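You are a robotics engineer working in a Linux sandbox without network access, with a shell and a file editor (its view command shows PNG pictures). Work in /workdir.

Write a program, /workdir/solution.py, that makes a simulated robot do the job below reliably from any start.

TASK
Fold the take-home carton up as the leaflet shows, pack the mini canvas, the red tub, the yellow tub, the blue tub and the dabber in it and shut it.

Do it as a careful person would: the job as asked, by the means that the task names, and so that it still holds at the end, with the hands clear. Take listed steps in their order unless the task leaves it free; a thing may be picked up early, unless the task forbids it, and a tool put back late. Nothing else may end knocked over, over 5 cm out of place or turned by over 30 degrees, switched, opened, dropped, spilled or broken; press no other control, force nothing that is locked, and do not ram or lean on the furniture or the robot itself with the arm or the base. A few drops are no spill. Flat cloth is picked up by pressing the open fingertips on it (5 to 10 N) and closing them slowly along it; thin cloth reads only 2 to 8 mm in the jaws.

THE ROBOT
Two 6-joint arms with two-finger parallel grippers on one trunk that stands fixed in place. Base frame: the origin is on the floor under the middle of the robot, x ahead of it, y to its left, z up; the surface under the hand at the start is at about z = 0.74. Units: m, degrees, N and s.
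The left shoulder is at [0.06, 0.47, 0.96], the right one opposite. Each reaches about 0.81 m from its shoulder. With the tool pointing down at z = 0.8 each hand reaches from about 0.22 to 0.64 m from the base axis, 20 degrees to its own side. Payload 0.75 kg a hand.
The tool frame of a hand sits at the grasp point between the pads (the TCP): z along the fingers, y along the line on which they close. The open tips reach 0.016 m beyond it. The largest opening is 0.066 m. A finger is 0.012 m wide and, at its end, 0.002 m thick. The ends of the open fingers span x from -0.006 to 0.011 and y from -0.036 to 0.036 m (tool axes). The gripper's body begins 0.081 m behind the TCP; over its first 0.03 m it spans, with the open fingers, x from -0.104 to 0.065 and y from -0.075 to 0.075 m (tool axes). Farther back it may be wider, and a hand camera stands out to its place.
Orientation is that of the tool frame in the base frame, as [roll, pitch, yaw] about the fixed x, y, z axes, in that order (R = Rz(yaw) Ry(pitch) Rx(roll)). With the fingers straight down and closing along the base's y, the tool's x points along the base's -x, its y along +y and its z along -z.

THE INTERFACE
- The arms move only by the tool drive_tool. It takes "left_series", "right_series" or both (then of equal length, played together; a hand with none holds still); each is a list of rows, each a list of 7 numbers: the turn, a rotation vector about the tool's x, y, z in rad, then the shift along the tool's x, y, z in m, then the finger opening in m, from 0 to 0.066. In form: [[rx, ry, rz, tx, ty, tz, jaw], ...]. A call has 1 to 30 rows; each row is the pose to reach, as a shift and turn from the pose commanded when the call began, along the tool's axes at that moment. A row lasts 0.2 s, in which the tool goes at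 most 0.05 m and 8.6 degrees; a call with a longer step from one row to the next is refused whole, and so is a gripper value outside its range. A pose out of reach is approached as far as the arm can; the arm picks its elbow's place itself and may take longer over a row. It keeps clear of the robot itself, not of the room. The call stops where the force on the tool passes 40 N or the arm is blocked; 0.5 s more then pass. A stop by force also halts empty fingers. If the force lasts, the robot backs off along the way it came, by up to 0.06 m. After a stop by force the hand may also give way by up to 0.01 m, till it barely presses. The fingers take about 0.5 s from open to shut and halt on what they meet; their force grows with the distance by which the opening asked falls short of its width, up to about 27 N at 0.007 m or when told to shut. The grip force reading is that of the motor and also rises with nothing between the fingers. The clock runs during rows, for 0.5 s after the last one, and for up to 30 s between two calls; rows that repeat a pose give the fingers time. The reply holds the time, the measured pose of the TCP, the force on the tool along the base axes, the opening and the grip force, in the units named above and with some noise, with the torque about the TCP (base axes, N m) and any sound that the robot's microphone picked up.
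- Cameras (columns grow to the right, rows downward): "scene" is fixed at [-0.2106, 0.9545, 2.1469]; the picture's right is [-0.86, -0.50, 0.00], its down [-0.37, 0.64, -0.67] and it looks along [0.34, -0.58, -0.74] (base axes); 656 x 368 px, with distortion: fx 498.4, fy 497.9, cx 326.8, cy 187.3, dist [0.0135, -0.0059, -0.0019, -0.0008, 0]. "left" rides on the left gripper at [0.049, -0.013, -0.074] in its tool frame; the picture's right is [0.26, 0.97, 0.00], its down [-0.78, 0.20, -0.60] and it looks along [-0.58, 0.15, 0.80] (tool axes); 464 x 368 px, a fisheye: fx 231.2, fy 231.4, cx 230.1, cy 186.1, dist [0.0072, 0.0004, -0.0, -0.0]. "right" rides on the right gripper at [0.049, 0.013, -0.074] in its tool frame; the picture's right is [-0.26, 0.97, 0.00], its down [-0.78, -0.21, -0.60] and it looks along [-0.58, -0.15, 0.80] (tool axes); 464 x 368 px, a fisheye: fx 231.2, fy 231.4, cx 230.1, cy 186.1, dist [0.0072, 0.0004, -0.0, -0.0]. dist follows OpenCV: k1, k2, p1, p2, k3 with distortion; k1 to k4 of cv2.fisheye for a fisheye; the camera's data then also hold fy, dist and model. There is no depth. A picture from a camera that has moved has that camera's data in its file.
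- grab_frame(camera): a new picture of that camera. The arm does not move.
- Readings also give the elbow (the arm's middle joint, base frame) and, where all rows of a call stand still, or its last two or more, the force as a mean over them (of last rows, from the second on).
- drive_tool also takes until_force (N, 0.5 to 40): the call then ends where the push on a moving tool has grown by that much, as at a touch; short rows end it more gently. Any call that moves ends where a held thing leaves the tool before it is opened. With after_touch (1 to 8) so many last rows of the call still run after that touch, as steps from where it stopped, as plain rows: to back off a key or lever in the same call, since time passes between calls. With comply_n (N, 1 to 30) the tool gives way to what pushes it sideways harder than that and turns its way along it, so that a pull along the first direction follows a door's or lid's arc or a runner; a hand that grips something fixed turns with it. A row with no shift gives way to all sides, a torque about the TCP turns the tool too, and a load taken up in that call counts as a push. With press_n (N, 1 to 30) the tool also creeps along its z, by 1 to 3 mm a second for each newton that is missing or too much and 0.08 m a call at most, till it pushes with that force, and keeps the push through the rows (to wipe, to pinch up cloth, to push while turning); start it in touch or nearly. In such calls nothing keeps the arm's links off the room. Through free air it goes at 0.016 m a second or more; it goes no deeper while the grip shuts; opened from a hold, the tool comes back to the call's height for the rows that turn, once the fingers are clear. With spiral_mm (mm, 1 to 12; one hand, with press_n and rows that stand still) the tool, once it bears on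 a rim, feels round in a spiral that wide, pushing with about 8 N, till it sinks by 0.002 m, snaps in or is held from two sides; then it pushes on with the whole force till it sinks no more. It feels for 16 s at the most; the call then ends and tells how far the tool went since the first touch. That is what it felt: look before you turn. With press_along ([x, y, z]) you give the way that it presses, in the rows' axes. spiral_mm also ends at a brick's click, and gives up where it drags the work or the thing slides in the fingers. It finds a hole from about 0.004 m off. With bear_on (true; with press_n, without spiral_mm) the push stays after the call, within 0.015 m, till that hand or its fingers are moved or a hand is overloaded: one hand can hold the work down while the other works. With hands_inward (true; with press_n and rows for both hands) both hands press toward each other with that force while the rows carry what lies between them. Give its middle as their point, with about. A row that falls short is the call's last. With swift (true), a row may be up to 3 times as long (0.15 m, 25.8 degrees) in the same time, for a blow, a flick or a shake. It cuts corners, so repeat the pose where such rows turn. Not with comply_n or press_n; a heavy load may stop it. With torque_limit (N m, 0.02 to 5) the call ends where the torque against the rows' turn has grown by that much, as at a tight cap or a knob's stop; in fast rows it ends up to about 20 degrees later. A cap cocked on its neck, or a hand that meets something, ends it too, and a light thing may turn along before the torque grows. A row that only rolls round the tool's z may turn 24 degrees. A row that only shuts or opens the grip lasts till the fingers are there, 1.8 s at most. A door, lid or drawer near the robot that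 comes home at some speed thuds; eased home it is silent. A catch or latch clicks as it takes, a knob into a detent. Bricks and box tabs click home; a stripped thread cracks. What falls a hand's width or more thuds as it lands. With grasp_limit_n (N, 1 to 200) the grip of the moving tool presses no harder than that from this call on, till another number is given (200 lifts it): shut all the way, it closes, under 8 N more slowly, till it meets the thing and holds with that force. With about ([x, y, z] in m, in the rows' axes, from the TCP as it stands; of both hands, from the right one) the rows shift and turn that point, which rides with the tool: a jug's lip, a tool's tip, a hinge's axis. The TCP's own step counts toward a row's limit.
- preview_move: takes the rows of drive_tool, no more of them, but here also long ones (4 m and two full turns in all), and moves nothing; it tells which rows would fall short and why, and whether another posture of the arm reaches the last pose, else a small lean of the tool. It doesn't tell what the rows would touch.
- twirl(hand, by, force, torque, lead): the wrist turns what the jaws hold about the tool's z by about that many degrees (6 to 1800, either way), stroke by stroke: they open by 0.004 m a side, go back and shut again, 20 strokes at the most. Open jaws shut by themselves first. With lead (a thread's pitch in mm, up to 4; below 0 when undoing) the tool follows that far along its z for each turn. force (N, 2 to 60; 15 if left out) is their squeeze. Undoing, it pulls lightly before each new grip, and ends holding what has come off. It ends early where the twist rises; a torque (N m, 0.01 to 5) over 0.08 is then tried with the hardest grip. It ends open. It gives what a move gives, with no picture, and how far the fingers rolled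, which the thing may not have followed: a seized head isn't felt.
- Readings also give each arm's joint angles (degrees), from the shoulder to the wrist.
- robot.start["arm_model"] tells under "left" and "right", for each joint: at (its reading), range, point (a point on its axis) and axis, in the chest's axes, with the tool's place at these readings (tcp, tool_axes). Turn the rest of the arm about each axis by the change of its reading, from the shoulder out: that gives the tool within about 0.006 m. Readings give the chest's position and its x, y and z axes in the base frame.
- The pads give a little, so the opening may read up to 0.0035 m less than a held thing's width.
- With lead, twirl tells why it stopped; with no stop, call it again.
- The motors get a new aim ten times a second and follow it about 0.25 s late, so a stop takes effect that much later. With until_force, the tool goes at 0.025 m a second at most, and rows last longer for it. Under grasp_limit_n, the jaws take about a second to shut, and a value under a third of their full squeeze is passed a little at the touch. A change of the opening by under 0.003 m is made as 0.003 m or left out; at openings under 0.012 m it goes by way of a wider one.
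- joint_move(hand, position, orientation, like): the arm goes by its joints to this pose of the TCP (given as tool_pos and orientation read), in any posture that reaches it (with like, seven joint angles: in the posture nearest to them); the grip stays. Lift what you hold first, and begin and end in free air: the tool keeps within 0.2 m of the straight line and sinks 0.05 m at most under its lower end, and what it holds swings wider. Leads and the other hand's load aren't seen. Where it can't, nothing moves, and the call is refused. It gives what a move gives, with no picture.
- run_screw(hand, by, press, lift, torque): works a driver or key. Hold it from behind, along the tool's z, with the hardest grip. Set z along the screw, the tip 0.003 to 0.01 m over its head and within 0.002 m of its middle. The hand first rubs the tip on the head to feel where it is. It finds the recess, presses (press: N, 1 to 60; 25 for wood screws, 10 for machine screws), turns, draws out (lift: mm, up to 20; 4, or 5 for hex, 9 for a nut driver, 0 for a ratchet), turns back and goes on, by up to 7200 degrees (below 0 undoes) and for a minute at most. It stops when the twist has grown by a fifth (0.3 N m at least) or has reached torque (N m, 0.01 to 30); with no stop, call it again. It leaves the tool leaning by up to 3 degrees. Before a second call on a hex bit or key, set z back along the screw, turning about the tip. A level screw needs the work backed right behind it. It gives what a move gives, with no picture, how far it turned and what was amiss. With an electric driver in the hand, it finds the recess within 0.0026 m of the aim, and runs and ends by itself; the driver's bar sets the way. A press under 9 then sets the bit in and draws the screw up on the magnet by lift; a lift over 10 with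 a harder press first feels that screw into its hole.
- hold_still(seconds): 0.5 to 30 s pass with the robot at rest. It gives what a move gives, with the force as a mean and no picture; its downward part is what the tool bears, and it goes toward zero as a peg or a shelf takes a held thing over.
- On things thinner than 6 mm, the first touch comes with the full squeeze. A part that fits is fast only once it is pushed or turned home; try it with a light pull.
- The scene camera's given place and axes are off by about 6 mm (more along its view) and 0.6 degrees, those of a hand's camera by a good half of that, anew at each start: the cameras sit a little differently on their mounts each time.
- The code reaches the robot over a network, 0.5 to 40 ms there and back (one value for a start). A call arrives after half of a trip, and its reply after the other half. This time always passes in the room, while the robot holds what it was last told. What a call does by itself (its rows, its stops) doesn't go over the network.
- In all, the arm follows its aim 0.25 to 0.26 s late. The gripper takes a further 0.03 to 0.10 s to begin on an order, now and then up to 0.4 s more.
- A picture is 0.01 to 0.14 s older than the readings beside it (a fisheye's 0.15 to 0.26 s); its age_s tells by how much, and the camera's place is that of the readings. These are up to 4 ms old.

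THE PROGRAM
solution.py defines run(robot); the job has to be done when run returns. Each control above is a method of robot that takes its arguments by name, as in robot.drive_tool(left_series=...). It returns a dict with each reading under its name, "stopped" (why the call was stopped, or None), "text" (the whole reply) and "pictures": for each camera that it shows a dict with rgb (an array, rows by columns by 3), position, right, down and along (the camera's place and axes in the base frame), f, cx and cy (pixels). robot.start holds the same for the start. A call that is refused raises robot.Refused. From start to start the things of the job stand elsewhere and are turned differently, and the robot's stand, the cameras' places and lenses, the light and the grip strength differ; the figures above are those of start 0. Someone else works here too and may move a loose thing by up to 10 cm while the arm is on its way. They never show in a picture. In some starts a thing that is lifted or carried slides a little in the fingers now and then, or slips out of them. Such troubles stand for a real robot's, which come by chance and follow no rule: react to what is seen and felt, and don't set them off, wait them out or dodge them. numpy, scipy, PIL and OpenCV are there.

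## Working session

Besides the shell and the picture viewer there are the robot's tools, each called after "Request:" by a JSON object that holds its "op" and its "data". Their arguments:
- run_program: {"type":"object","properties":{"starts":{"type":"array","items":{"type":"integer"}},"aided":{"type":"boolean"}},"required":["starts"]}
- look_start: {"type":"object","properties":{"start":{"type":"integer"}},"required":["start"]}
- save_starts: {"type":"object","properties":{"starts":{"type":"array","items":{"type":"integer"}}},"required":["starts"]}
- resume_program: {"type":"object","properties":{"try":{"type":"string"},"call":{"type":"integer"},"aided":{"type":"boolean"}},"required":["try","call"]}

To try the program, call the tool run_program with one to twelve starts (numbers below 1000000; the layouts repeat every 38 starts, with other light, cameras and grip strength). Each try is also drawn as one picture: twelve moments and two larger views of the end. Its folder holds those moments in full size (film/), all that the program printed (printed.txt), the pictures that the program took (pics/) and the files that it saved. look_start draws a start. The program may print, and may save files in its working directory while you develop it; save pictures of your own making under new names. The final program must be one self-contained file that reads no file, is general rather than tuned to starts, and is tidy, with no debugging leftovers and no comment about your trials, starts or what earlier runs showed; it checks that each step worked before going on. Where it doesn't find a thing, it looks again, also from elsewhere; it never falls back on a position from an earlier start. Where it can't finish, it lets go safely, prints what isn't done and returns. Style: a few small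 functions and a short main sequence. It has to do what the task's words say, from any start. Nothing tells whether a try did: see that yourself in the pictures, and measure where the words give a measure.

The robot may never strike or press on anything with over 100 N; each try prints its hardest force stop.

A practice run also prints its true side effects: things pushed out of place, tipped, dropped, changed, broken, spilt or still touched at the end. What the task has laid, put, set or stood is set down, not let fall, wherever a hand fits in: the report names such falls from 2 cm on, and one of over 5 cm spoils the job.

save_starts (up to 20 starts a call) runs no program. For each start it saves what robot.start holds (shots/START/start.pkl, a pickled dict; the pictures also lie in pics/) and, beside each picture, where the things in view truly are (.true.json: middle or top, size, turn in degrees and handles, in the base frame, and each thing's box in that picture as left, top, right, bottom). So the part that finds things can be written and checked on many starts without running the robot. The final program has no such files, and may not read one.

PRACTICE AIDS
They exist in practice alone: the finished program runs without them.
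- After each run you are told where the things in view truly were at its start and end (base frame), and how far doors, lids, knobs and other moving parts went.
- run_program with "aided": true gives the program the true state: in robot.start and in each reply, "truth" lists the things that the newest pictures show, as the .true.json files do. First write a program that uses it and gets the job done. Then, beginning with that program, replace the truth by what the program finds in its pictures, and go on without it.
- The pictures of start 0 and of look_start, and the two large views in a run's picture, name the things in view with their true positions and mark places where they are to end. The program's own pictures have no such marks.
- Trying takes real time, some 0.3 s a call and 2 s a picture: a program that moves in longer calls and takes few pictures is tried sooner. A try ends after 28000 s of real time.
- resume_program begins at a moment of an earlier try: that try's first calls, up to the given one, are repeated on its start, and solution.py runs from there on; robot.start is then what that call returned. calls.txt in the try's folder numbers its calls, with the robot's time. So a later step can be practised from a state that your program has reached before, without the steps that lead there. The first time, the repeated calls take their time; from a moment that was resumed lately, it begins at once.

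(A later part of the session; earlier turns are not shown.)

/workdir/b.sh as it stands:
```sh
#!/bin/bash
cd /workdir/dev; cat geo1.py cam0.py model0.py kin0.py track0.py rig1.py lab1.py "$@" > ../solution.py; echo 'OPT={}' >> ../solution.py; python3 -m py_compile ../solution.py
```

```bash
cd /workdir && cat dev/geo1.py dev/cam0.py dev/model0.py dev/kin0.py dev/track0.py; ./b.sh act4.py g5.py
```

```text
import itertools
import time
import cv2
import numpy as np
from scipy.spatial import ConvexHull
from scipy.spatial.transform import Rotation as Rot

HANDS = ('left', 'right')
def unit(v):
    v = np.asarray(v, float); return v / np.linalg.norm(v)
def rot(axis, deg): return cv2.Rodrigues(unit(axis) * np.radians(deg))[0]
def pose(R, p):
    T = np.eye(4); T[:3, :3] = R; T[:3, 3] = p; return T
def inv(T): return pose(T[:3, :3].T, -T[:3, :3].T @ T[:3, 3])
def apply(T, p): return np.asarray(p) @ T[:3, :3].T + T[:3, 3]
def aim(z, y):
    z = unit(z); y = unit(np.asarray(y, float) - z * np.dot(y, z)); return np.column_stack([np.cross(y, z), y, z])
def turn_between(A, B): return Rot.from_matrix(B[:3, :3] @ A[:3, :3].T).as_rotvec()
def sind(a): return np.sin(np.radians(a))
def cosd(a): return np.cos(np.radians(a))
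class Cam:
    """A picture with its lens and its place (camera to base)."""
    def __init__(s, pic):
        s.rgb = pic['rgb']; s.fish = pic.get('model') == 'fisheye'
        s.f = np.array([pic['f'], pic.get('fy', pic['f'])]); s.c = np.array([pic['cx'], pic['cy']])
        s.k = np.zeros(5); d = np.asarray(pic.get('dist', []), float); s.k[:len(d)] = d
        R = np.column_stack([pic['right'], pic['down'], pic['along']])
        s.T = pose(Rot.from_matrix(R).as_matrix(), pic['position'])
    def lens(s, q):
        q = np.asarray(q, float); k = s.k
        if s.fish:
            r = np.hypot(q[..., 0], q[..., 1]) + 1e-12; t = np.arctan2(r, q[..., 2]); t2 = t * t
            xy = q[..., :2] * (t * (1 + t2 * (k[0] + t2 * (k[1] + t2 * (k[2] + t2 * k[3])))) / r)[..., None]
        else:
            z = np.maximum(q[..., 2], 1e-3); x, y = q[..., 0] / z, q[..., 1] / z; r2 = np.minimum(x * x + y * y, 3)
            g = 1 + r2 * (k[0] + r2 * (k[1] + r2 * k[4]))
            xy = np.stack([x * g + 2 * k[2] * x * y + k[3] * (r2 + 2 * x * x), y * g + k[2] * (r2 + 2 * y * y) + 2 * k[3] * x * y], -1)
        return xy * s.f + s.c
    def project(s, p, T=None):
        return s.lens(apply(inv(s.T if T is None else T), p))
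    def ray(s, uv):
        xy = (np.asarray(uv, float) - s.c) / s.f; g = xy.copy()
        for _ in range(8):
            if s.fish:
                t = np.linalg.norm(g, axis=-1, keepdims=True) + 1e-12
                q = np.concatenate([g / t * np.sin(t), np.cos(t)], -1)
            else: q = np.concatenate([g, np.ones_like(g[..., :1])], -1)
            g = g + xy - (s.lens(q) - s.c) / s.f
        return q / np.linalg.norm(q, axis=-1, keepdims=True)
    def on_plane(s, uv, z, T=None):
        T = s.T if T is None else T; d = s.ray(uv) @ T[:3, :3].T
        return T[:3, 3] + d * ((z - T[2, 3]) / d[..., 2])[..., None]
from scipy import ndimage
from scipy.spatial import ConvexHull
TABLE_Z = 0.74
CARD = 0.0028
def _mirror(half): return half + [(-u, v) for u, v in half[::-1]]
def _blank():
    """name: (parent, point on the crease, crease axis, outline), in mm on the flat blank."""
    P = {'base': (None, (0, 0), (1, 0), _mirror([(91.5, -96.5), (91.5, 96.5)])),
         'front': ('base', (0, -96.5), (-1, 0), _mirror([(93.6, -144.7), (93.6, -96.5)])),
         'top': ('front', (0, -144.7), (-1, 0), _mirror([(89.7, -151.5), (90, -144.7)])),
         'inner': ('top', (0, -151.5), (-1, 0), _mirror([(32.5, -196.1), (35, -199), (66, -199), (68.5, -196.1), (86.6, -196.1), (89.7, -151.5)])),
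         'back': ('base', (0, 96.5), (1, 0), _mirror([(92, 96.5), (92, 144.5)])),
         'lid': ('back', (0, 144.5), (1, 0), _mirror([(86.7, 144.5), (86.7, 327.7)])),
         'flap': ('lid', (0, 327.7), (1, 0), _mirror([(81.5, 327.7), (69.5, 366.4)]))}
    for n, s in (('L', -1), ('R', 1)):
        f = lambda pts: [(s * u, v) for u, v in pts][::s]
        P['side' + n] = ('base', (s * 91.5, 0), (0, -s), f([(91.5, -93.3), (140, -93.3), (140, 93.3), (91.5, 93.3)]))
        P['fear' + n] = ('side' + n, (0, -93.3), (-1, 0), f([(95.3, -152), (128, -152), (138.1, -133), (138.1, -93.3), (95.3, -93.3)]))
        P['bear' + n] = ('side' + n, (0, 93.3), (1, 0), f([(95.3, 93.3), (138.1, 93.3), (138.1, 128), (128, 147.1), (95.3, 147.1)]))
        P['wing' + n] = ('lid', (s * 86.7, 0), (0, -s), f([(86.7, 149.2), (97, 152.4), (107, 160.6), (117, 173.6), (127.3, 193), (127.3, 304.5), (86.7, 320.2)]))
    return {n: (p, np.array([*h, 0]) / 1000 + [0, 0, CARD / 2], np.array([*a, 0.]), np.array(o) / 1000) for n, (p, h, a, o) in P.items()}
PANELS = _blank()
SLOTS = [np.array([(s * 33, -92.1), (s * 69.5, -92.1), (s * 69.5, -87.3), (s * 33, -87.3)][::s]) / 1000 for s in (-1, 1)]

def fold(angles):
    """Each panel's place in the carton's frame at these crease angles."""
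    F = {'base': np.eye(4)}
    for n, (parent, h, axis, _) in PANELS.items():
        if parent:
            R = rot(axis, angles.get(n, 0.)); F[n] = F[parent] @ pose(R, h - R @ h)
    return F

def inside(poly, q):
    a, b = poly, np.roll(poly, -1, 0); x, y = q[:, :1], q[:, 1:2]
    cross = ((a[:, 1] > y) != (b[:, 1] > y)) & (x < (b[:, 0] - a[:, 0]) * (y - a[:, 1]) / (b[:, 1] - a[:, 1] + 1e-12) + a[:, 0])
    return cross.sum(1) % 2 == 1

def rim_points(step=0.004):
    """Points on the blank's cut outline: panel, place, outward normal."""
    out = []
    for n, (_, _, _, o) in PANELS.items():
        for a, b in zip(o, np.roll(o, -1, 0)):
            L = np.linalg.norm(b - a); d = (b - a) / L; k = int(L / step)
            for t in (np.arange(k) + .5) / max(k, 1):
                out.append((n, a + (b - a) * t, np.array([d[1], -d[0]])))
    names, p, nrm = (np.array(x) for x in zip(*out))
    gap = np.ones(len(p))
    for off in (0.006, 0.001):
        for _, _, _, o in PANELS.values(): gap[inside(o, p + off * nrm)] = off
    return names, p, nrm, gap
SHOULDER = {'left': np.array([0.06, 0.47, 0.96]), 'right': np.array([0.06, -0.47, 0.96])}
UPPER, KINK, FORE, HAND = np.hypot(0.3, 0.06), np.degrees(np.arctan(0.2)), 0.3, 0.1997
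X, Y, Z = np.eye(3)
TOOL = np.array([[0, 0, 1], [0, 1, 0], [-1, 0, 0.]])
def joints_of(h, reading):
    q = np.delete(np.array(reading[h + '_joint angles'], float), 2)
    return q * ([-1, 1, 1, -1, 1, -1] if h == 'left' else 1)
def chain(h, q):
    """Tool pose, and each joint's point and axis."""
    R0 = rot(Z, q[0]); s = SHOULDER[h]
    e = s + R0 @ rot(Y, q[1] + KINK) @ Z * UPPER
    R2 = R0 @ rot(Y, q[1] + q[2] - 90); w = e + R2[:, 0] * FORE
    R3 = R2 @ rot(X, q[3]); R5 = R3 @ rot(Y, q[4]) @ rot(X, q[5])
    return pose(R5 @ TOOL, w + R5[:, 0] * HAND), np.array([s, s, e, w, w, w]), np.array([Z, R0[:, 1], R0[:, 1], R2[:, 0], R3[:, 1], R5[:, 0]])
def solve(h, T, like=None):
    d = T[:3, 3] - HAND * T[:3, 2] - SHOULDER[h]; L = np.linalg.norm(d)
    q0 = np.degrees(np.arctan2(d[1], d[0]))
    bend = np.degrees(np.arccos(np.clip((L * L - UPPER ** 2 - FORE ** 2) / (2 * UPPER * FORE), -1, 1)))
    lean = np.degrees(np.arctan2(np.hypot(d[0], d[1]), d[2]) - np.arctan2(FORE * np.sin(np.radians(bend)), UPPER + FORE * np.cos(np.radians(bend))))
    q1, q2 = lean - KINK, bend + KINK
    M = (rot(Z, q0) @ rot(Y, q1 + q2 - 90)).T @ T[:3, :3] @ TOOL.T
    q4 = np.degrees(np.arccos(np.clip(M[0, 0], -1, 1))); q3 = np.degrees(np.arctan2(M[1, 0], -M[2, 0])); q5 = np.degrees(np.arctan2(M[0, 1], M[0, 2]))
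    q = np.array([q0, q1, q2, q3, q4, q5])
    if like is not None and like[4] < 0: q[3:] = (q3 + 360) % 360 - 180, -q4, (q5 + 360) % 360 - 180
    return q, L
NAMES = list(PANELS)
HINGES = NAMES[1:]
def _lineage(n): return [] if n == 'base' else _lineage(PANELS[n][0]) + [n]
MOVED_BY = np.array([[j in _lineage(n) for j in HINGES] for n in NAMES])
def _edges(step=0.005):
    """Points along the panels' borders: panel, place, outward normal, and the panel creased on there (or -1)."""
    out = []
    for i, n in enumerate(NAMES):
        for o in [PANELS[n][3]] + ([s[::-1] for s in SLOTS] if n == 'base' else []):
            for a, b in zip(o, np.roll(o, -1, 0)):
                L = np.linalg.norm(b - a); m = np.array([(b - a)[1], -(b - a)[0]]) / L; k = round(L / step)
                for t in (np.arange(k) + .5) / max(k, 1):
                    p = a + (b - a) * t
                    near = [j for j, c in enumerate(NAMES) if j != i and inside(PANELS[c][3], (p + 0.0005 * m)[None])[0]]
                    if not near or near[0] > i:
                        out += [(i, (*p, z), (*m, 0), near[0] if near else -1) for z in (0, CARD)]
    return [np.array(c) for c in zip(*out)]
E_PANEL, E_POINT, E_OUT, E_CREASE = _edges()
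def _hull(o):
    v = o[ConvexHull(o).vertices]; d = np.roll(v, -1, 0) - v; m = np.c_[d[:, 1], -d[:, 0]] / np.linalg.norm(d, axis=1)[:, None]
    return m, (m * v).sum(1)
HULLS = [_hull(PANELS[n][3]) for n in NAMES]

def panel_hits(F, eye, points):
    """For each panel, where the line of sight to each point meets it (1 is at the point), or inf."""
    out = np.full((len(NAMES), len(points)), np.inf)
    for i, (m, c) in enumerate(HULLS):
        I = inv(F[i]); e = apply(I, eye); d = apply(I, points) - e
        for z in (0.0003, CARD - 0.0003):
            t = (z - e[2]) / np.where(abs(d[:, 2]) < 1e-9, 1e-9, d[:, 2])
            ok = (((e[:2] + d[:, :2] * t[:, None]) @ m.T - c).max(1) < -0.0003) & (t > 0)
            out[i] = np.minimum(out[i], np.where(ok, t, np.inf))
    return out

def turned(T, w, d):
    return pose(Rot.from_rotvec(w).as_matrix() @ T[:3, :3], T[:3, 3] + d)

class Belief:
    """A Kalman filter over the carton's pose, its crease angles and the errors of both arms."""
    CARTON, ANGLES, ARM = slice(0, 6), slice(6, 20), {'left': slice(20, 29), 'right': slice(29, 38)}
    def __init__(s, C):
        s.C0 = C; s.x = np.zeros(38)
        arm = [*np.radians([.5, .6, .8, 2, 2, 2]), .002, .002, .002]
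        s.P = np.diag(np.array([.002, .002, .05, .015, .015, .0002] + [.003] * 14 + arm * 2) ** 2)
    def carton(s, x=None):
        x = s.x if x is None else x; return turned(s.C0, x[:3], x[3:6])
    def angles(s): return dict(zip(HINGES, np.degrees(s.x[s.ANGLES])))
    def frames(s, x=None):
        x = s.x if x is None else x; F = fold(dict(zip(HINGES, np.degrees(x[s.ANGLES])))); C = s.carton(x)
        return np.array([C @ F[n] for n in NAMES])
    def reset(s, i, value, sd):
        s.x[i] = value; s.P[i, :] = s.P[:, i] = 0; s.P[i, i] = sd ** 2
    def expect(s, name, deg, sd): s.reset(6 + HINGES.index(name), np.radians(deg), np.radians(sd))
    def loosen(s, part, sd): s.P[part, part] += np.diag(np.square(sd))
    def shaken(s, shift, turn, tilt=0.):
        """The carton may have slid, turned and tipped by about this much (m, degrees)."""
        s.C0 = s.carton(); s.x[:6] = 0
        s.loosen(s.CARTON, [*np.radians([tilt, tilt, turn]), shift, shift, np.radians(tilt) * .08])
    def level(s):
        C = s.carton(); s.C0 = pose(rot(Z, np.degrees(np.arctan2(C[1, 0], C[0, 0]))), [*C[:2, 3], TABLE_Z]); s.x[:6] = 0
        for i, sd in ((0, .002), (1, .002), (5, .0002)): s.reset(i, 0, sd)
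    @staticmethod
    def arm_jacobian(h, q):
        T, P, A = chain(h, q)
        return np.block([[A.T, np.zeros((3, 3))], [np.cross(A, T[:3, 3] - P).T, np.eye(3)]])
    def true_tool(s, h, T, q, x=None, sign=1):
        e = sign * s.arm_jacobian(h, q) @ (s.x if x is None else x)[s.ARM[h]]; return turned(T, e[:3], e[3:])

    def sight(s, cam, h, T, q, mount, x):
        """The edges in view: pixel, normal, kind, and the normal shift's derivative by the state."""
        F = s.frames(x); tool = s.true_tool(h, T, q, x); eye = tool @ mount
        R = F[E_PANEL, :3, :3]; top = E_POINT[:, 2] > 0; crease = E_CREASE >= 0
        bend = np.where(crease, x[5 + E_CREASE], 0)
        local = E_POINT - E_OUT * (top * np.tan(np.clip(bend, 0, 2.1) / 2) * CARD / 2)[:, None]
        p = np.einsum('nij,nj->ni', R, local) + F[E_PANEL, :3, 3]; m = np.einsum('nij,nj->ni', R, E_OUT)
        up = R[:, :, 2] * np.where(top, 1, -1)[:, None]; v = eye[:3, 3] - p; far = np.linalg.norm(v, axis=1)
        face, cut = (up * v).sum(1) / far > 0.05, (m * v).sum(1) / far > 0.05
        uv = cam.project(p, eye); H, W = cam.rgb.shape[:2]
        k = np.flatnonzero((face | cut & ~crease) & (uv > 3).all(1) & (uv < [W - 4, H - 4]).all(1) & (p[:, 2] > TABLE_Z - .02))
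        hits = panel_hits(F, eye[:3, 3], p[k]); col = np.arange(len(k))
        hits[E_PANEL[k], col] = np.inf; hits[np.where(crease[k], E_CREASE[k], E_PANEL[k]), col] = np.inf
        first = hits.min(0); keep = first > 1 - 0.0005 / far[k]; k = k[keep]; backed = np.isfinite(first[keep])
        p, uv, face, cut, crease = p[k], uv[k], face[k], cut[k], crease[k]
        D = np.stack([(cam.project(p + 1e-4 * e, eye) - uv) / 1e-4 for e in np.eye(3)], -1)
        t = np.einsum('nij,nj->ni', D, np.cross(up[k], m[k])); size = np.linalg.norm(t, axis=1); t /= size[:, None]
        n = np.c_[t[:, 1], -t[:, 0]]; g = np.einsum('ni,nij->nj', n, D)
        flip = np.sign((g * np.where(face[:, None], m[k], up[k])).sum(1))[:, None]; n, g = n * flip, g * flip
        kind = np.where(crease, np.where(abs(bend[k]) < .45, 3, 2), np.where(face, np.where(cut | ~backed, 0, 2), 1))
        band = np.where(cut, abs((g * up[k]).sum(1)) * CARD, 0)
        J = np.zeros((len(k), 38)); J[:, :3] = np.cross(p - F[0, :3, 3], g); J[:, 3:6] = g
        for j, name in enumerate(HINGES):
            J[:, 6 + j] = MOVED_BY[E_PANEL[k], j] * (np.cross(p - apply(F[j + 1], PANELS[name][1]), g) @ (F[j + 1, :3, :3] @ PANELS[name][2]))
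        J[:, s.ARM[h]] = -np.c_[np.cross(p - tool[:3, 3], g), g] @ s.arm_jacobian(h, q)
        weight = np.clip(size * 0.005 / 4, 0, 1) * np.where((kind == 1) & (band < 2.5), 0, 1) * np.array([1, .5, .5, .25])[kind]
        k2 = weight > 0
        return uv[k2], n[k2], kind[k2], J[k2], weight[k2], E_PANEL[k][k2]

    @staticmethod
    def profiles(grey, blind, uv, n, kind, reach):
        """How strongly the picture shows each edge at each shift along its normal."""
        d = np.arange(-reach - 2, reach + 2.1, 0.5 if reach < 8 else 1.); step = round(1 / (d[1] - d[0]))
        def sample(img, side, border):
            w = (uv[:, None] + n[:, None] * d[None, :, None] + side * n[:, None, ::-1] * [1, -1]).astype(np.float32)
            return cv2.remap(img, w[..., 0], w[..., 1], cv2.INTER_LINEAR, borderValue=border)
        g = sum(sample(grey, a, 0) for a in (-2, 0, 2)) / 3; a = 2 * step; mid = g[:, a:-a]
        fall = g[:, step:-3 * step] - g[:, 3 * step:-step]
        e = np.choose(kind[:, None], [fall, -fall, 1.5 * abs(fall), 3 * (np.minimum(g[:, :-2 * a], g[:, 2 * a:]) - mid)])
        hidden = sample(blind, 0, 1)[:, a:-a] > 0
        return d[a:-a], np.where(hidden, 0, np.clip(e, 0, None)), hidden[:, hidden.shape[1] // 2]

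    def update(s, pic, h, T, q, mount):
        """Fits the model to a hand camera's picture. Returns the share of edges found, for each panel and in all."""
        cam = Cam(pic); view = (cam, h, T, q, mount)
        light = np.percentile(cam.rgb[..., 0], 90)
        blind = cv2.dilate(cv2.morphologyEx((cam.rgb.max(2) < 0.36 * light).astype(np.uint8), cv2.MORPH_OPEN, np.ones((6, 6))), np.ones((7, 7))).astype(np.float32)
        log = np.log(cam.rgb[..., 0].astype(np.float32) + 0.25 * light)
        x = s.x.copy(); info = np.linalg.inv(s.P); P = s.P
        for round_, keep in enumerate((1, .6, .35, .2, .12, .07, .04, 0, 0)):
            uv, n, kind, J, weight, panel = s.sight(*view, x)
            if len(uv) < 15: return {}, 0.
            sd = np.clip(keep * np.sqrt(((J @ s.P) * J).sum(1)), 0, 20) + 0.8
            reach = int(min(40, 2.5 * np.percentile(sd, 90)))
            d, e, hidden = s.profiles(cv2.GaussianBlur(log, (0, 0), 0.6 + reach / 25), blind, uv, n, kind, reach)
            peak = (e >= np.roll(e, 1, 1)) & (e > np.roll(e, -1, 1)); peak[:, [0, -1]] = False
            like = peak * np.clip((e - 0.012) / 0.08, 0, 1) * (1 + e)
            lo, hi = np.roll(e, 1, 1), np.roll(e, -1, 1)
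            at = d + (d[1] - d[0]) * np.clip((hi - lo) / (2 * (2 * e - lo - hi) + 1e-6), -.5, .5)
            dx = np.zeros(38)
            for _ in range(4):
                w = like * np.exp(-0.5 * ((at - (J @ dx)[:, None]) / sd[:, None]) ** 2)
                total = w.sum(1); r = (w * at).sum(1) / (total + 1e-9)
                w = weight * ~hidden * total / (total + 0.15) / (2 * sd) ** 2
                A = J.T @ (J * w[:, None]) + info
                dx = np.linalg.solve(A, J.T @ (w * r) - info @ (x - s.x))
            x += dx
        found = (total > 0.2) * weight * ~hidden; seen = weight * ~hidden * (kind < 2)
        share = {n: ((found * (kind < 2))[panel == i].sum(), seen[panel == i].sum()) for i, n in enumerate(NAMES)}
        s.debug = (uv, n, kind, hidden, total, r)
        s.fit = x, np.linalg.inv(A)
        return share, (found * (kind < 2)).sum() / (seen.sum() + 5)
    def accept(s): s.x, s.P = s.fit[0], (s.fit[1] + s.fit[1].T) / 2
```

View /workdir/start0/pics/000_scene.png

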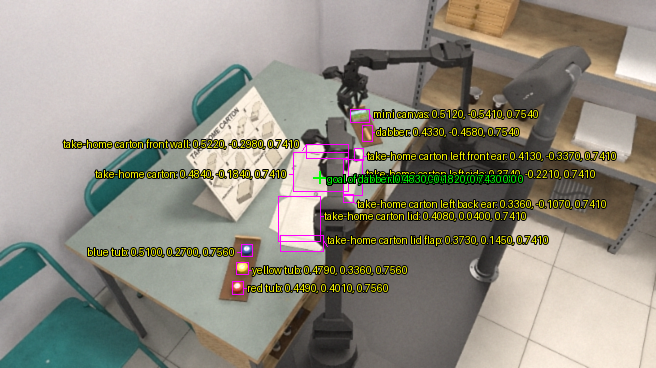

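Request:
{"op": "run_program", "data": {"starts": [8,18,15,11], "aided": true}}

```text
start 8: the program ran to its end; ended at 192 s after 187 calls; force stops 1, the hardest at 40 N; side effects: none; picture: runs/028_start8/film.png
truly, at the start (base frame, m): take-home carton middle [0.376, -0.053, 0.741], turned -5.0 degrees; mini canvas middle [0.491, -0.358, 0.754], turned 94.0 degrees; take-home carton inside top [0.376, -0.051, 0.743], turned -5.0 degrees; red tub middle [0.341, 0.435, 0.756], turned -110.0 degrees; yellow tub middle [0.408, 0.411, 0.756], turned -70.0 degrees; blue tub middle [0.476, 0.386, 0.756], turned -30.0 degrees; dabber middle [0.606, -0.355, 0.754], turned -176.0 degrees; take-home carton front wall middle [0.366, -0.173, 0.741], turned to -0.0 degrees (shut 90.0, open 0.0); take-home carton wall top middle [0.364, -0.201, 0.741], turned to -0.0 degrees (shut 90.0, open 0.0); take-home carton left front ear middle [0.251, -0.165, 0.741], turned to -0.0 degrees (shut 90.0, open 0.0); take-home carton inner wall middle [0.362, -0.227, 0.741], turned to 0.0 degrees (shut 90.0, open 0.0); take-home carton left side middle [0.261, -0.043, 0.741], turned to -0.0 degrees (shut 90.0, open 0.0); take-home carton right front ear middle [0.481, -0.185, 0.741], turned to -0.0 degrees (shut 90.0, open 0.0); take-home carton right side middle [0.492, -0.063, 0.741], turned to 0.0 degrees (shut 90.0, open 0.0); take-home carton left lid wing middle [0.291, 0.194, 0.741], turned to 0.0 degrees (shut 90.0, open 0.0); take-home carton lid middle [0.396, 0.182, 0.741], turned to 0.0 degrees (shut 90.0, open 0.0)
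truly, at the end (base frame, m): take-home carton middle [0.396, -0.104, 0.742], turned -4.0 degrees; mini canvas middle [0.491, -0.358, 0.754], turned 94.0 degrees; take-home carton inside top [0.396, -0.102, 0.743], turned -4.0 degrees; red tub middle [0.341, 0.435, 0.756], turned -110.0 degrees; yellow tub middle [0.408, 0.411, 0.756], turned -70.0 degrees; blue tub middle [0.476, 0.386, 0.756], turned -30.0 degrees; dabber middle [0.606, -0.355, 0.754], turned -176.0 degrees; take-home carton right front ear middle [0.463, -0.207, 0.775], turned to 80.1 degrees (shut 90.0, open 0.0); take-home carton back wall middle [0.404, 0.017, 0.741], turned to -0.0 degrees (shut 90.0, open 0.0); take-home carton front wall middle [0.388, -0.225, 0.742], turned to 0.0 degrees (shut 90.0, open 0.0); take-home carton left front ear middle [0.313, -0.193, 0.776], turned to 88.6 degrees (shut 90.0, open 0.0); take-home carton left back ear middle [0.324, -0.003, 0.775], turned to 83.6 degrees (shut 90.0, open 0.0); take-home carton lid middle [0.412, 0.132, 0.741], turned to 0.0 degrees (shut 90.0, open 0.0); take-home carton right side middle [0.497, -0.111, 0.764], turned to 68.1 degrees (shut 90.0, open 0.0); take-home carton wall top middle [0.387, -0.252, 0.742], turned to -0.0 degrees (shut 90.0, open 0.0); take-home carton right back ear middle [0.505, 0.009, 0.764], turned to -1.2 degrees (shut 90.0, open 0.0)
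truly, parts that move: take-home carton front wall turns from 90 (shut) to 0 (open) degrees: -0 at the start, -0 to 0.1 on the way, 0 at the end; take-home carton wall top turns from 90 (shut) to 0 (open) degrees: -0 at the start, -0 to -0 on the way, -0 at the end; take-home carton left front ear turns from 90 (shut) to 0 (open) degrees: -0 at the start, -3.2 to 172 on the way, 88.6 at the end; take-home carton inner wall turns from 90 (shut) to 0 (open) degrees: 0 at the start, 0 to 0 on the way, -0 at the end; take-home carton left side turns from 90 (shut) to 0 (open) degrees: -0 at the start, -0 to 136.9 on the way, 62.1 at the end; take-home carton right front ear turns from 90 (shut) to 0 (open) degrees: -0 at the start, -1.4 to 157.7 on the way, 80.1 at the end; take-home carton right side turns from 90 (shut) to 0 (open) degrees: 0 at the start, 0 to 135.4 on the way, 68.1 at the end; take-home carton left lid wing turns from 90 (shut) to 0 (open) degrees: 0 at the start, 0 to 0.1 on the way, 0.1 at the end

start 18: the program ran to its end; ended at 96 s after 99 calls; force stops 0; side effects: none; picture: runs/028_start18/film.png
truly, at the start (base frame, m): take-home carton middle [0.378, -0.072, 0.741], turned 6.0 degrees; mini canvas middle [0.502, -0.435, 0.754], turned -124.0 degrees; take-home carton inside top [0.378, -0.07, 0.743], turned 6.0 degrees; red tub middle [0.416, 0.445, 0.756], turned -112.0 degrees; yellow tub middle [0.483, 0.418, 0.756], turned -72.0 degrees; blue tub middle [0.549, 0.391, 0.756], turned -32.0 degrees; dabber middle [0.41, -0.366, 0.754], turned -34.0 degrees; take-home carton left side middle [0.263, -0.084, 0.741], turned to -0.0 degrees (shut 90.0, open 0.0); take-home carton lid middle [0.354, 0.163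, 0.741], turned to -0.0 degrees (shut 90.0, open 0.0); take-home carton left lid wing middle [0.248, 0.155, 0.741], turned to 0.0 degrees (shut 90.0, open 0.0); take-home carton back wall middle [0.366, 0.048, 0.741], turned to -0.0 degrees (shut 90.0, open 0.0); take-home carton left back ear middle [0.251, 0.036, 0.741], turned to 0.0 degrees (shut 90.0, open 0.0); take-home carton lid flap middle [0.342, 0.274, 0.741], turned to 0.0 degrees (shut 90.0, open 0.0); take-home carton left front ear middle [0.276, -0.206, 0.741], turned to -0.0 degrees (shut 90.0, open 0.0); take-home carton right lid wing middle [0.458, 0.178, 0.741], turned to 0.0 degrees (shut 90.0, open 0.0); take-home carton front wall middle [0.391, -0.192, 0.741], turned to -0.0 degrees (shut 90.0, open 0.0)
truly, at the end (base frame, m): take-home carton middle [0.357, -0.07, 0.742], turned -11.0 degrees; mini canvas middle [0.502, -0.435, 0.754], turned -124.0 degrees; take-home carton inside top [0.358, -0.068, 0.743], turned -11.0 degrees; red tub middle [0.416, 0.445, 0.756], turned -112.0 degrees; yellow tub middle [0.483, 0.418, 0.756], turned -72.0 degrees; blue tub middle [0.549, 0.391, 0.756], turned -32.0 degrees; take-home carton right side middle [0.471, -0.092, 0.742], turned to 0.0 degrees (shut 90.0, open 0.0); take-home carton right front ear middle [0.448, -0.212, 0.742], turned to 0.2 degrees (shut 90.0, open 0.0); take-home carton front wall middle [0.335, -0.188, 0.742], turned to 0.0 degrees (shut 90.0, open 0.0); take-home carton left side middle [0.244, -0.048, 0.742], turned to 0.0 degrees (shut 90.0, open 0.0); take-home carton wall top middle [0.329, -0.215, 0.742], turned to -0.0 degrees (shut 90.0, open 0.0); take-home carton back wall middle [0.38, 0.049, 0.741], turned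 to -0.0 degrees (shut 90.0, open 0.0); take-home carton right back ear middle [0.493, 0.027, 0.742], turned to 0.2 degrees (shut 90.0, open 0.0); take-home carton inner wall middle [0.324, -0.242, 0.742], turned to -0.0 degrees (shut 90.0, open 0.0); take-home carton left front ear middle [0.221, -0.168, 0.742], turned to 0.1 degrees (shut 90.0, open 0.0); take-home carton left back ear middle [0.267, 0.07, 0.742], turned to 0.1 degrees (shut 90.0, open 0.0)
truly, parts that move: take-home carton left side turns from 90 (shut) to 0 (open) degrees: -0 at the start, -0 to -0 on the way, 0 at the end; take-home carton lid turns from 90 (shut) to 0 (open) degrees: -0 at the start, -0 to -0 on the way, 0 at the end; take-home carton left lid wing turns from 90 (shut) to 0 (open) degrees: 0 at the start, 0 to 0.1 on the way, 0.1 at the end; take-home carton back wall turns from 90 (shut) to 0 (open) degrees: -0 at the start, -0 to -0 on the way, -0 at the end; take-home carton left back ear turns from 90 (shut) to 0 (open) degrees: 0 at the start, 0 to 0.1 on the way, 0.1 at the end; take-home carton lid flap turns from 90 (shut) to 0 (open) degrees: 0 at the start, 0 to 0 on the way, 0 at the end; take-home carton left front ear turns from 90 (shut) to 0 (open) degrees: -0 at the start, -0 to 0.1 on the way, 0.1 at the end; take-home carton right lid wing turns from 90 (shut) to 0 (open) degrees: 0 at the start, 0 to 0.1 on the way, 0.1 at the end

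start 15: the program ran to its end; ended at 91 s after 97 calls; force stops 0; side effects: none; picture: runs/028_start15/film.png
truly, at the start (base frame, m): take-home carton middle [0.418, -0.075, 0.741], turned 2.0 degrees; mini canvas middle [0.511, -0.337, 0.754], turned -70.0 degrees; take-home carton inside top [0.418, -0.073, 0.743], turned 2.0 degrees; red tub middle [0.462, 0.522, 0.756], turned 165.0 degrees; yellow tub middle [0.444, 0.453, 0.756], turned -155.0 degrees; blue tub middle [0.426, 0.383, 0.756], turned -115.0 degrees; dabber middle [0.401, -0.372, 0.754], turned 20.0 degrees; take-home carton left side middle [0.303, -0.08, 0.741], turned to 0.0 degrees (shut 90.0, open 0.0); take-home carton left front ear middle [0.308, -0.202, 0.741], turned to -0.0 degrees (shut 90.0, open 0.0); take-home carton left back ear middle [0.298, 0.04, 0.741], turned to 0.0 degrees (shut 90.0, open 0.0); take-home carton front wall middle [0.423, -0.196, 0.741], turned to -0.0 degrees (shut 90.0, open 0.0); take-home carton back wall middle [0.413, 0.046, 0.741], turned to -0.0 degrees (shut 90.0, open 0.0); take-home carton wall top middle [0.424, -0.223, 0.741], turned to -0.0 degrees (shut 90.0, open 0.0); take-home carton inner wall middle [0.425, -0.25, 0.741], turned to 0.0 degrees (shut 90.0, open 0.0); take-home carton right side middle [0.534, -0.07, 0.741], turned to 0.0 degrees (shut 90.0, open 0.0); take-home carton lid flap middle [0.404, 0.272, 0.741], turned to 0.0 degrees (shut 90.0, open 0.0)
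truly, at the end (base frame, m): take-home carton middle [0.369, -0.073, 0.742], turned -7.0 degrees; mini canvas middle [0.511, -0.337, 0.754], turned -70.0 degrees; take-home carton inside top [0.369, -0.071, 0.743], turned -7.0 degrees; red tub middle [0.462, 0.522, 0.756], turned 165.0 degrees; yellow tub middle [0.444, 0.453, 0.756], turned -155.0 degrees; blue tub middle [0.426, 0.383, 0.756], turned -115.0 degrees; dabber middle [0.401, -0.372, 0.754], turned 20.0 degrees; take-home carton right side middle [0.484, -0.086, 0.742], turned to 0.0 degrees (shut 90.0, open 0.0); take-home carton right front ear middle [0.469, -0.207, 0.742], turned to 0.2 degrees (shut 90.0, open 0.0); take-home carton front wall middle [0.355, -0.193, 0.742], turned to 0.0 degrees (shut 90.0, open 0.0); take-home carton left side middle [0.254, -0.059, 0.742], turned to 0.0 degrees (shut 90.0, open 0.0); take-home carton back wall middle [0.383, 0.047, 0.742], turned to 0.0 degrees (shut 90.0, open 0.0); take-home carton wall top middle [0.352, -0.22, 0.742], turned to -0.0 degrees (shut 90.0, open 0.0); take-home carton inner wall middle [0.349, -0.246, 0.742], turned to -0.0 degrees (shut 90.0, open 0.0); take-home carton right back ear middle [0.497, 0.034, 0.742], turned to 0.1 degrees (shut 90.0, open 0.0); take-home carton left front ear middle [0.24, -0.181, 0.742], turned to 0.0 degrees (shut 90.0, open 0.0)
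truly, parts that move: take-home carton left side turns from 90 (shut) to 0 (open) degrees: 0 at the start, 0 to 0 on the way, 0 at the end; take-home carton left front ear turns from 90 (shut) to 0 (open) degrees: -0 at the start, -0 to -0 on the way, 0 at the end; take-home carton left back ear turns from 90 (shut) to 0 (open) degrees: 0 at the start, 0 to 0 on the way, 0 at the end; take-home carton front wall turns from 90 (shut) to 0 (open) degrees: -0 at the start, -0 to 0.1 on the way, 0 at the end; take-home carton back wall turns from 90 (shut) to 0 (open) degrees: -0 at the start, -0 to -0 on the way, 0 at the end; take-home carton wall top turns from 90 (shut) to 0 (open) degrees: -0 at the start, -0 to -0 on the way, -0 at the end; take-home carton inner wall turns from 90 (shut) to 0 (open) degrees: 0 at the start, 0 to 0 on the way, -0 at the end; take-home carton right side turns from 90 (shut) to 0 (open) degrees: 0 at the start, 0 to 1.8 on the way, 0 at the end

start 11: the program ran to its end; ended at 97 s after 100 calls; force stops 0; side effects: none; picture: runs/028_start11/film.png
truly, at the start (base frame, m): take-home carton middle [0.391, -0.121, 0.741], turned 0.0 degrees; mini canvas middle [0.353, -0.409, 0.754], turned 57.0 degrees; take-home carton inside top [0.391, -0.119, 0.743], turned 0.0 degrees; red tub middle [0.39, 0.338, 0.756], turned -98.0 degrees; yellow tub middle [0.461, 0.328, 0.756], turned -58.0 degrees; blue tub middle [0.533, 0.318, 0.756], turned -18.0 degrees; dabber middle [0.446, -0.477, 0.754], turned 147.0 degrees; take-home carton left lid wing middle [0.284, 0.118, 0.741], turned to 0.0 degrees (shut 90.0, open 0.0); take-home carton lid middle [0.39, 0.115, 0.741], turned to 0.0 degrees (shut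 90.0, open 0.0); take-home carton lid flap middle [0.389, 0.226, 0.741], turned to 0.0 degrees (shut 90.0, open 0.0); take-home carton left back ear middle [0.275, -0.001, 0.741], turned to 0.0 degrees (shut 90.0, open 0.0); take-home carton back wall middle [0.39, 0.0, 0.741], turned to -0.0 degrees (shut 90.0, open 0.0); take-home carton right lid wing middle [0.495, 0.119, 0.741], turned to 0.0 degrees (shut 90.0, open 0.0); take-home carton left side middle [0.276, -0.122, 0.741], turned to 0.0 degrees (shut 90.0, open 0.0); take-home carton left front ear middle [0.277, -0.244, 0.741], turned to -0.0 degrees (shut 90.0, open 0.0); take-home carton front wall middle [0.392, -0.242, 0.741], turned to -0.0 degrees (shut 90.0, open 0.0)
truly, at the end (base frame, m): take-home carton middle [0.341, -0.064, 0.742], turned -17.0 degrees; mini canvas middle [0.353, -0.409, 0.754], turned 57.0 degrees; take-home carton inside top [0.342, -0.062, 0.743], turned -17.0 degrees; red tub middle [0.391, 0.343, 0.756], turned -99.0 degrees; yellow tub middle [0.462, 0.331, 0.756], turned -59.0 degrees; blue tub middle [0.533, 0.32, 0.756], turned -20.0 degrees; dabber middle [0.446, -0.477, 0.754], turned 147.0 degrees; take-home carton right side middle [0.452, -0.097, 0.742], turned to 0.9 degrees (shut 90.0, open 0.0); take-home carton right front ear middle [0.417, -0.214, 0.742], turned to 0.2 degrees (shut 90.0, open 0.0); take-home carton front wall middle [0.306, -0.18, 0.742], turned to 0.0 degrees (shut 90.0, open 0.0); take-home carton wall top middle [0.299, -0.206, 0.742], turned to -0.0 degrees (shut 90.0, open 0.0); take-home carton back wall middle [0.376, 0.052, 0.742], turned to -0.0 degrees (shut 90.0, open 0.0); take-home carton right back ear middle [0.486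, 0.018, 0.742], turned to 0.4 degrees (shut 90.0, open 0.0); take-home carton inner wall middle [0.291, -0.232, 0.742], turned to -0.0 degrees (shut 90.0, open 0.0); take-home carton left side middle [0.23, -0.031, 0.742], turned to 0.0 degrees (shut 90.0, open 0.0); take-home carton left front ear middle [0.195, -0.148, 0.742], turned to 0.0 degrees (shut 90.0, open 0.0)
truly, parts that move: take-home carton left lid wing turns from 90 (shut) to 0 (open) degrees: 0 at the start, 0 to 0.1 on the way, 0.1 at the end; take-home carton lid turns from 90 (shut) to 0 (open) degrees: 0 at the start, 0 to 0 on the way, 0 at the end; take-home carton lid flap turns from 90 (shut) to 0 (open) degrees: 0 at the start, 0 to 0 on the way, 0 at the end; take-home carton left back ear turns from 90 (shut) to 0 (open) degrees: 0 at the start, 0 to 0 on the way, 0 at the end; take-home carton back wall turns from 90 (shut) to 0 (open) degrees: -0 at the start, -0 to -0 on the way, -0 at the end; take-home carton right lid wing turns from 90 (shut) to 0 (open) degrees: 0 at the start, 0 to 0.1 on the way, 0.1 at the end; take-home carton left side turns from 90 (shut) to 0 (open) degrees: 0 at the start, 0 to 0 on the way, 0 at the end; take-home carton left front ear turns from 90 (shut) to 0 (open) degrees: -0 at the start, -0 to 0.1 on the way, 0 at the end
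```

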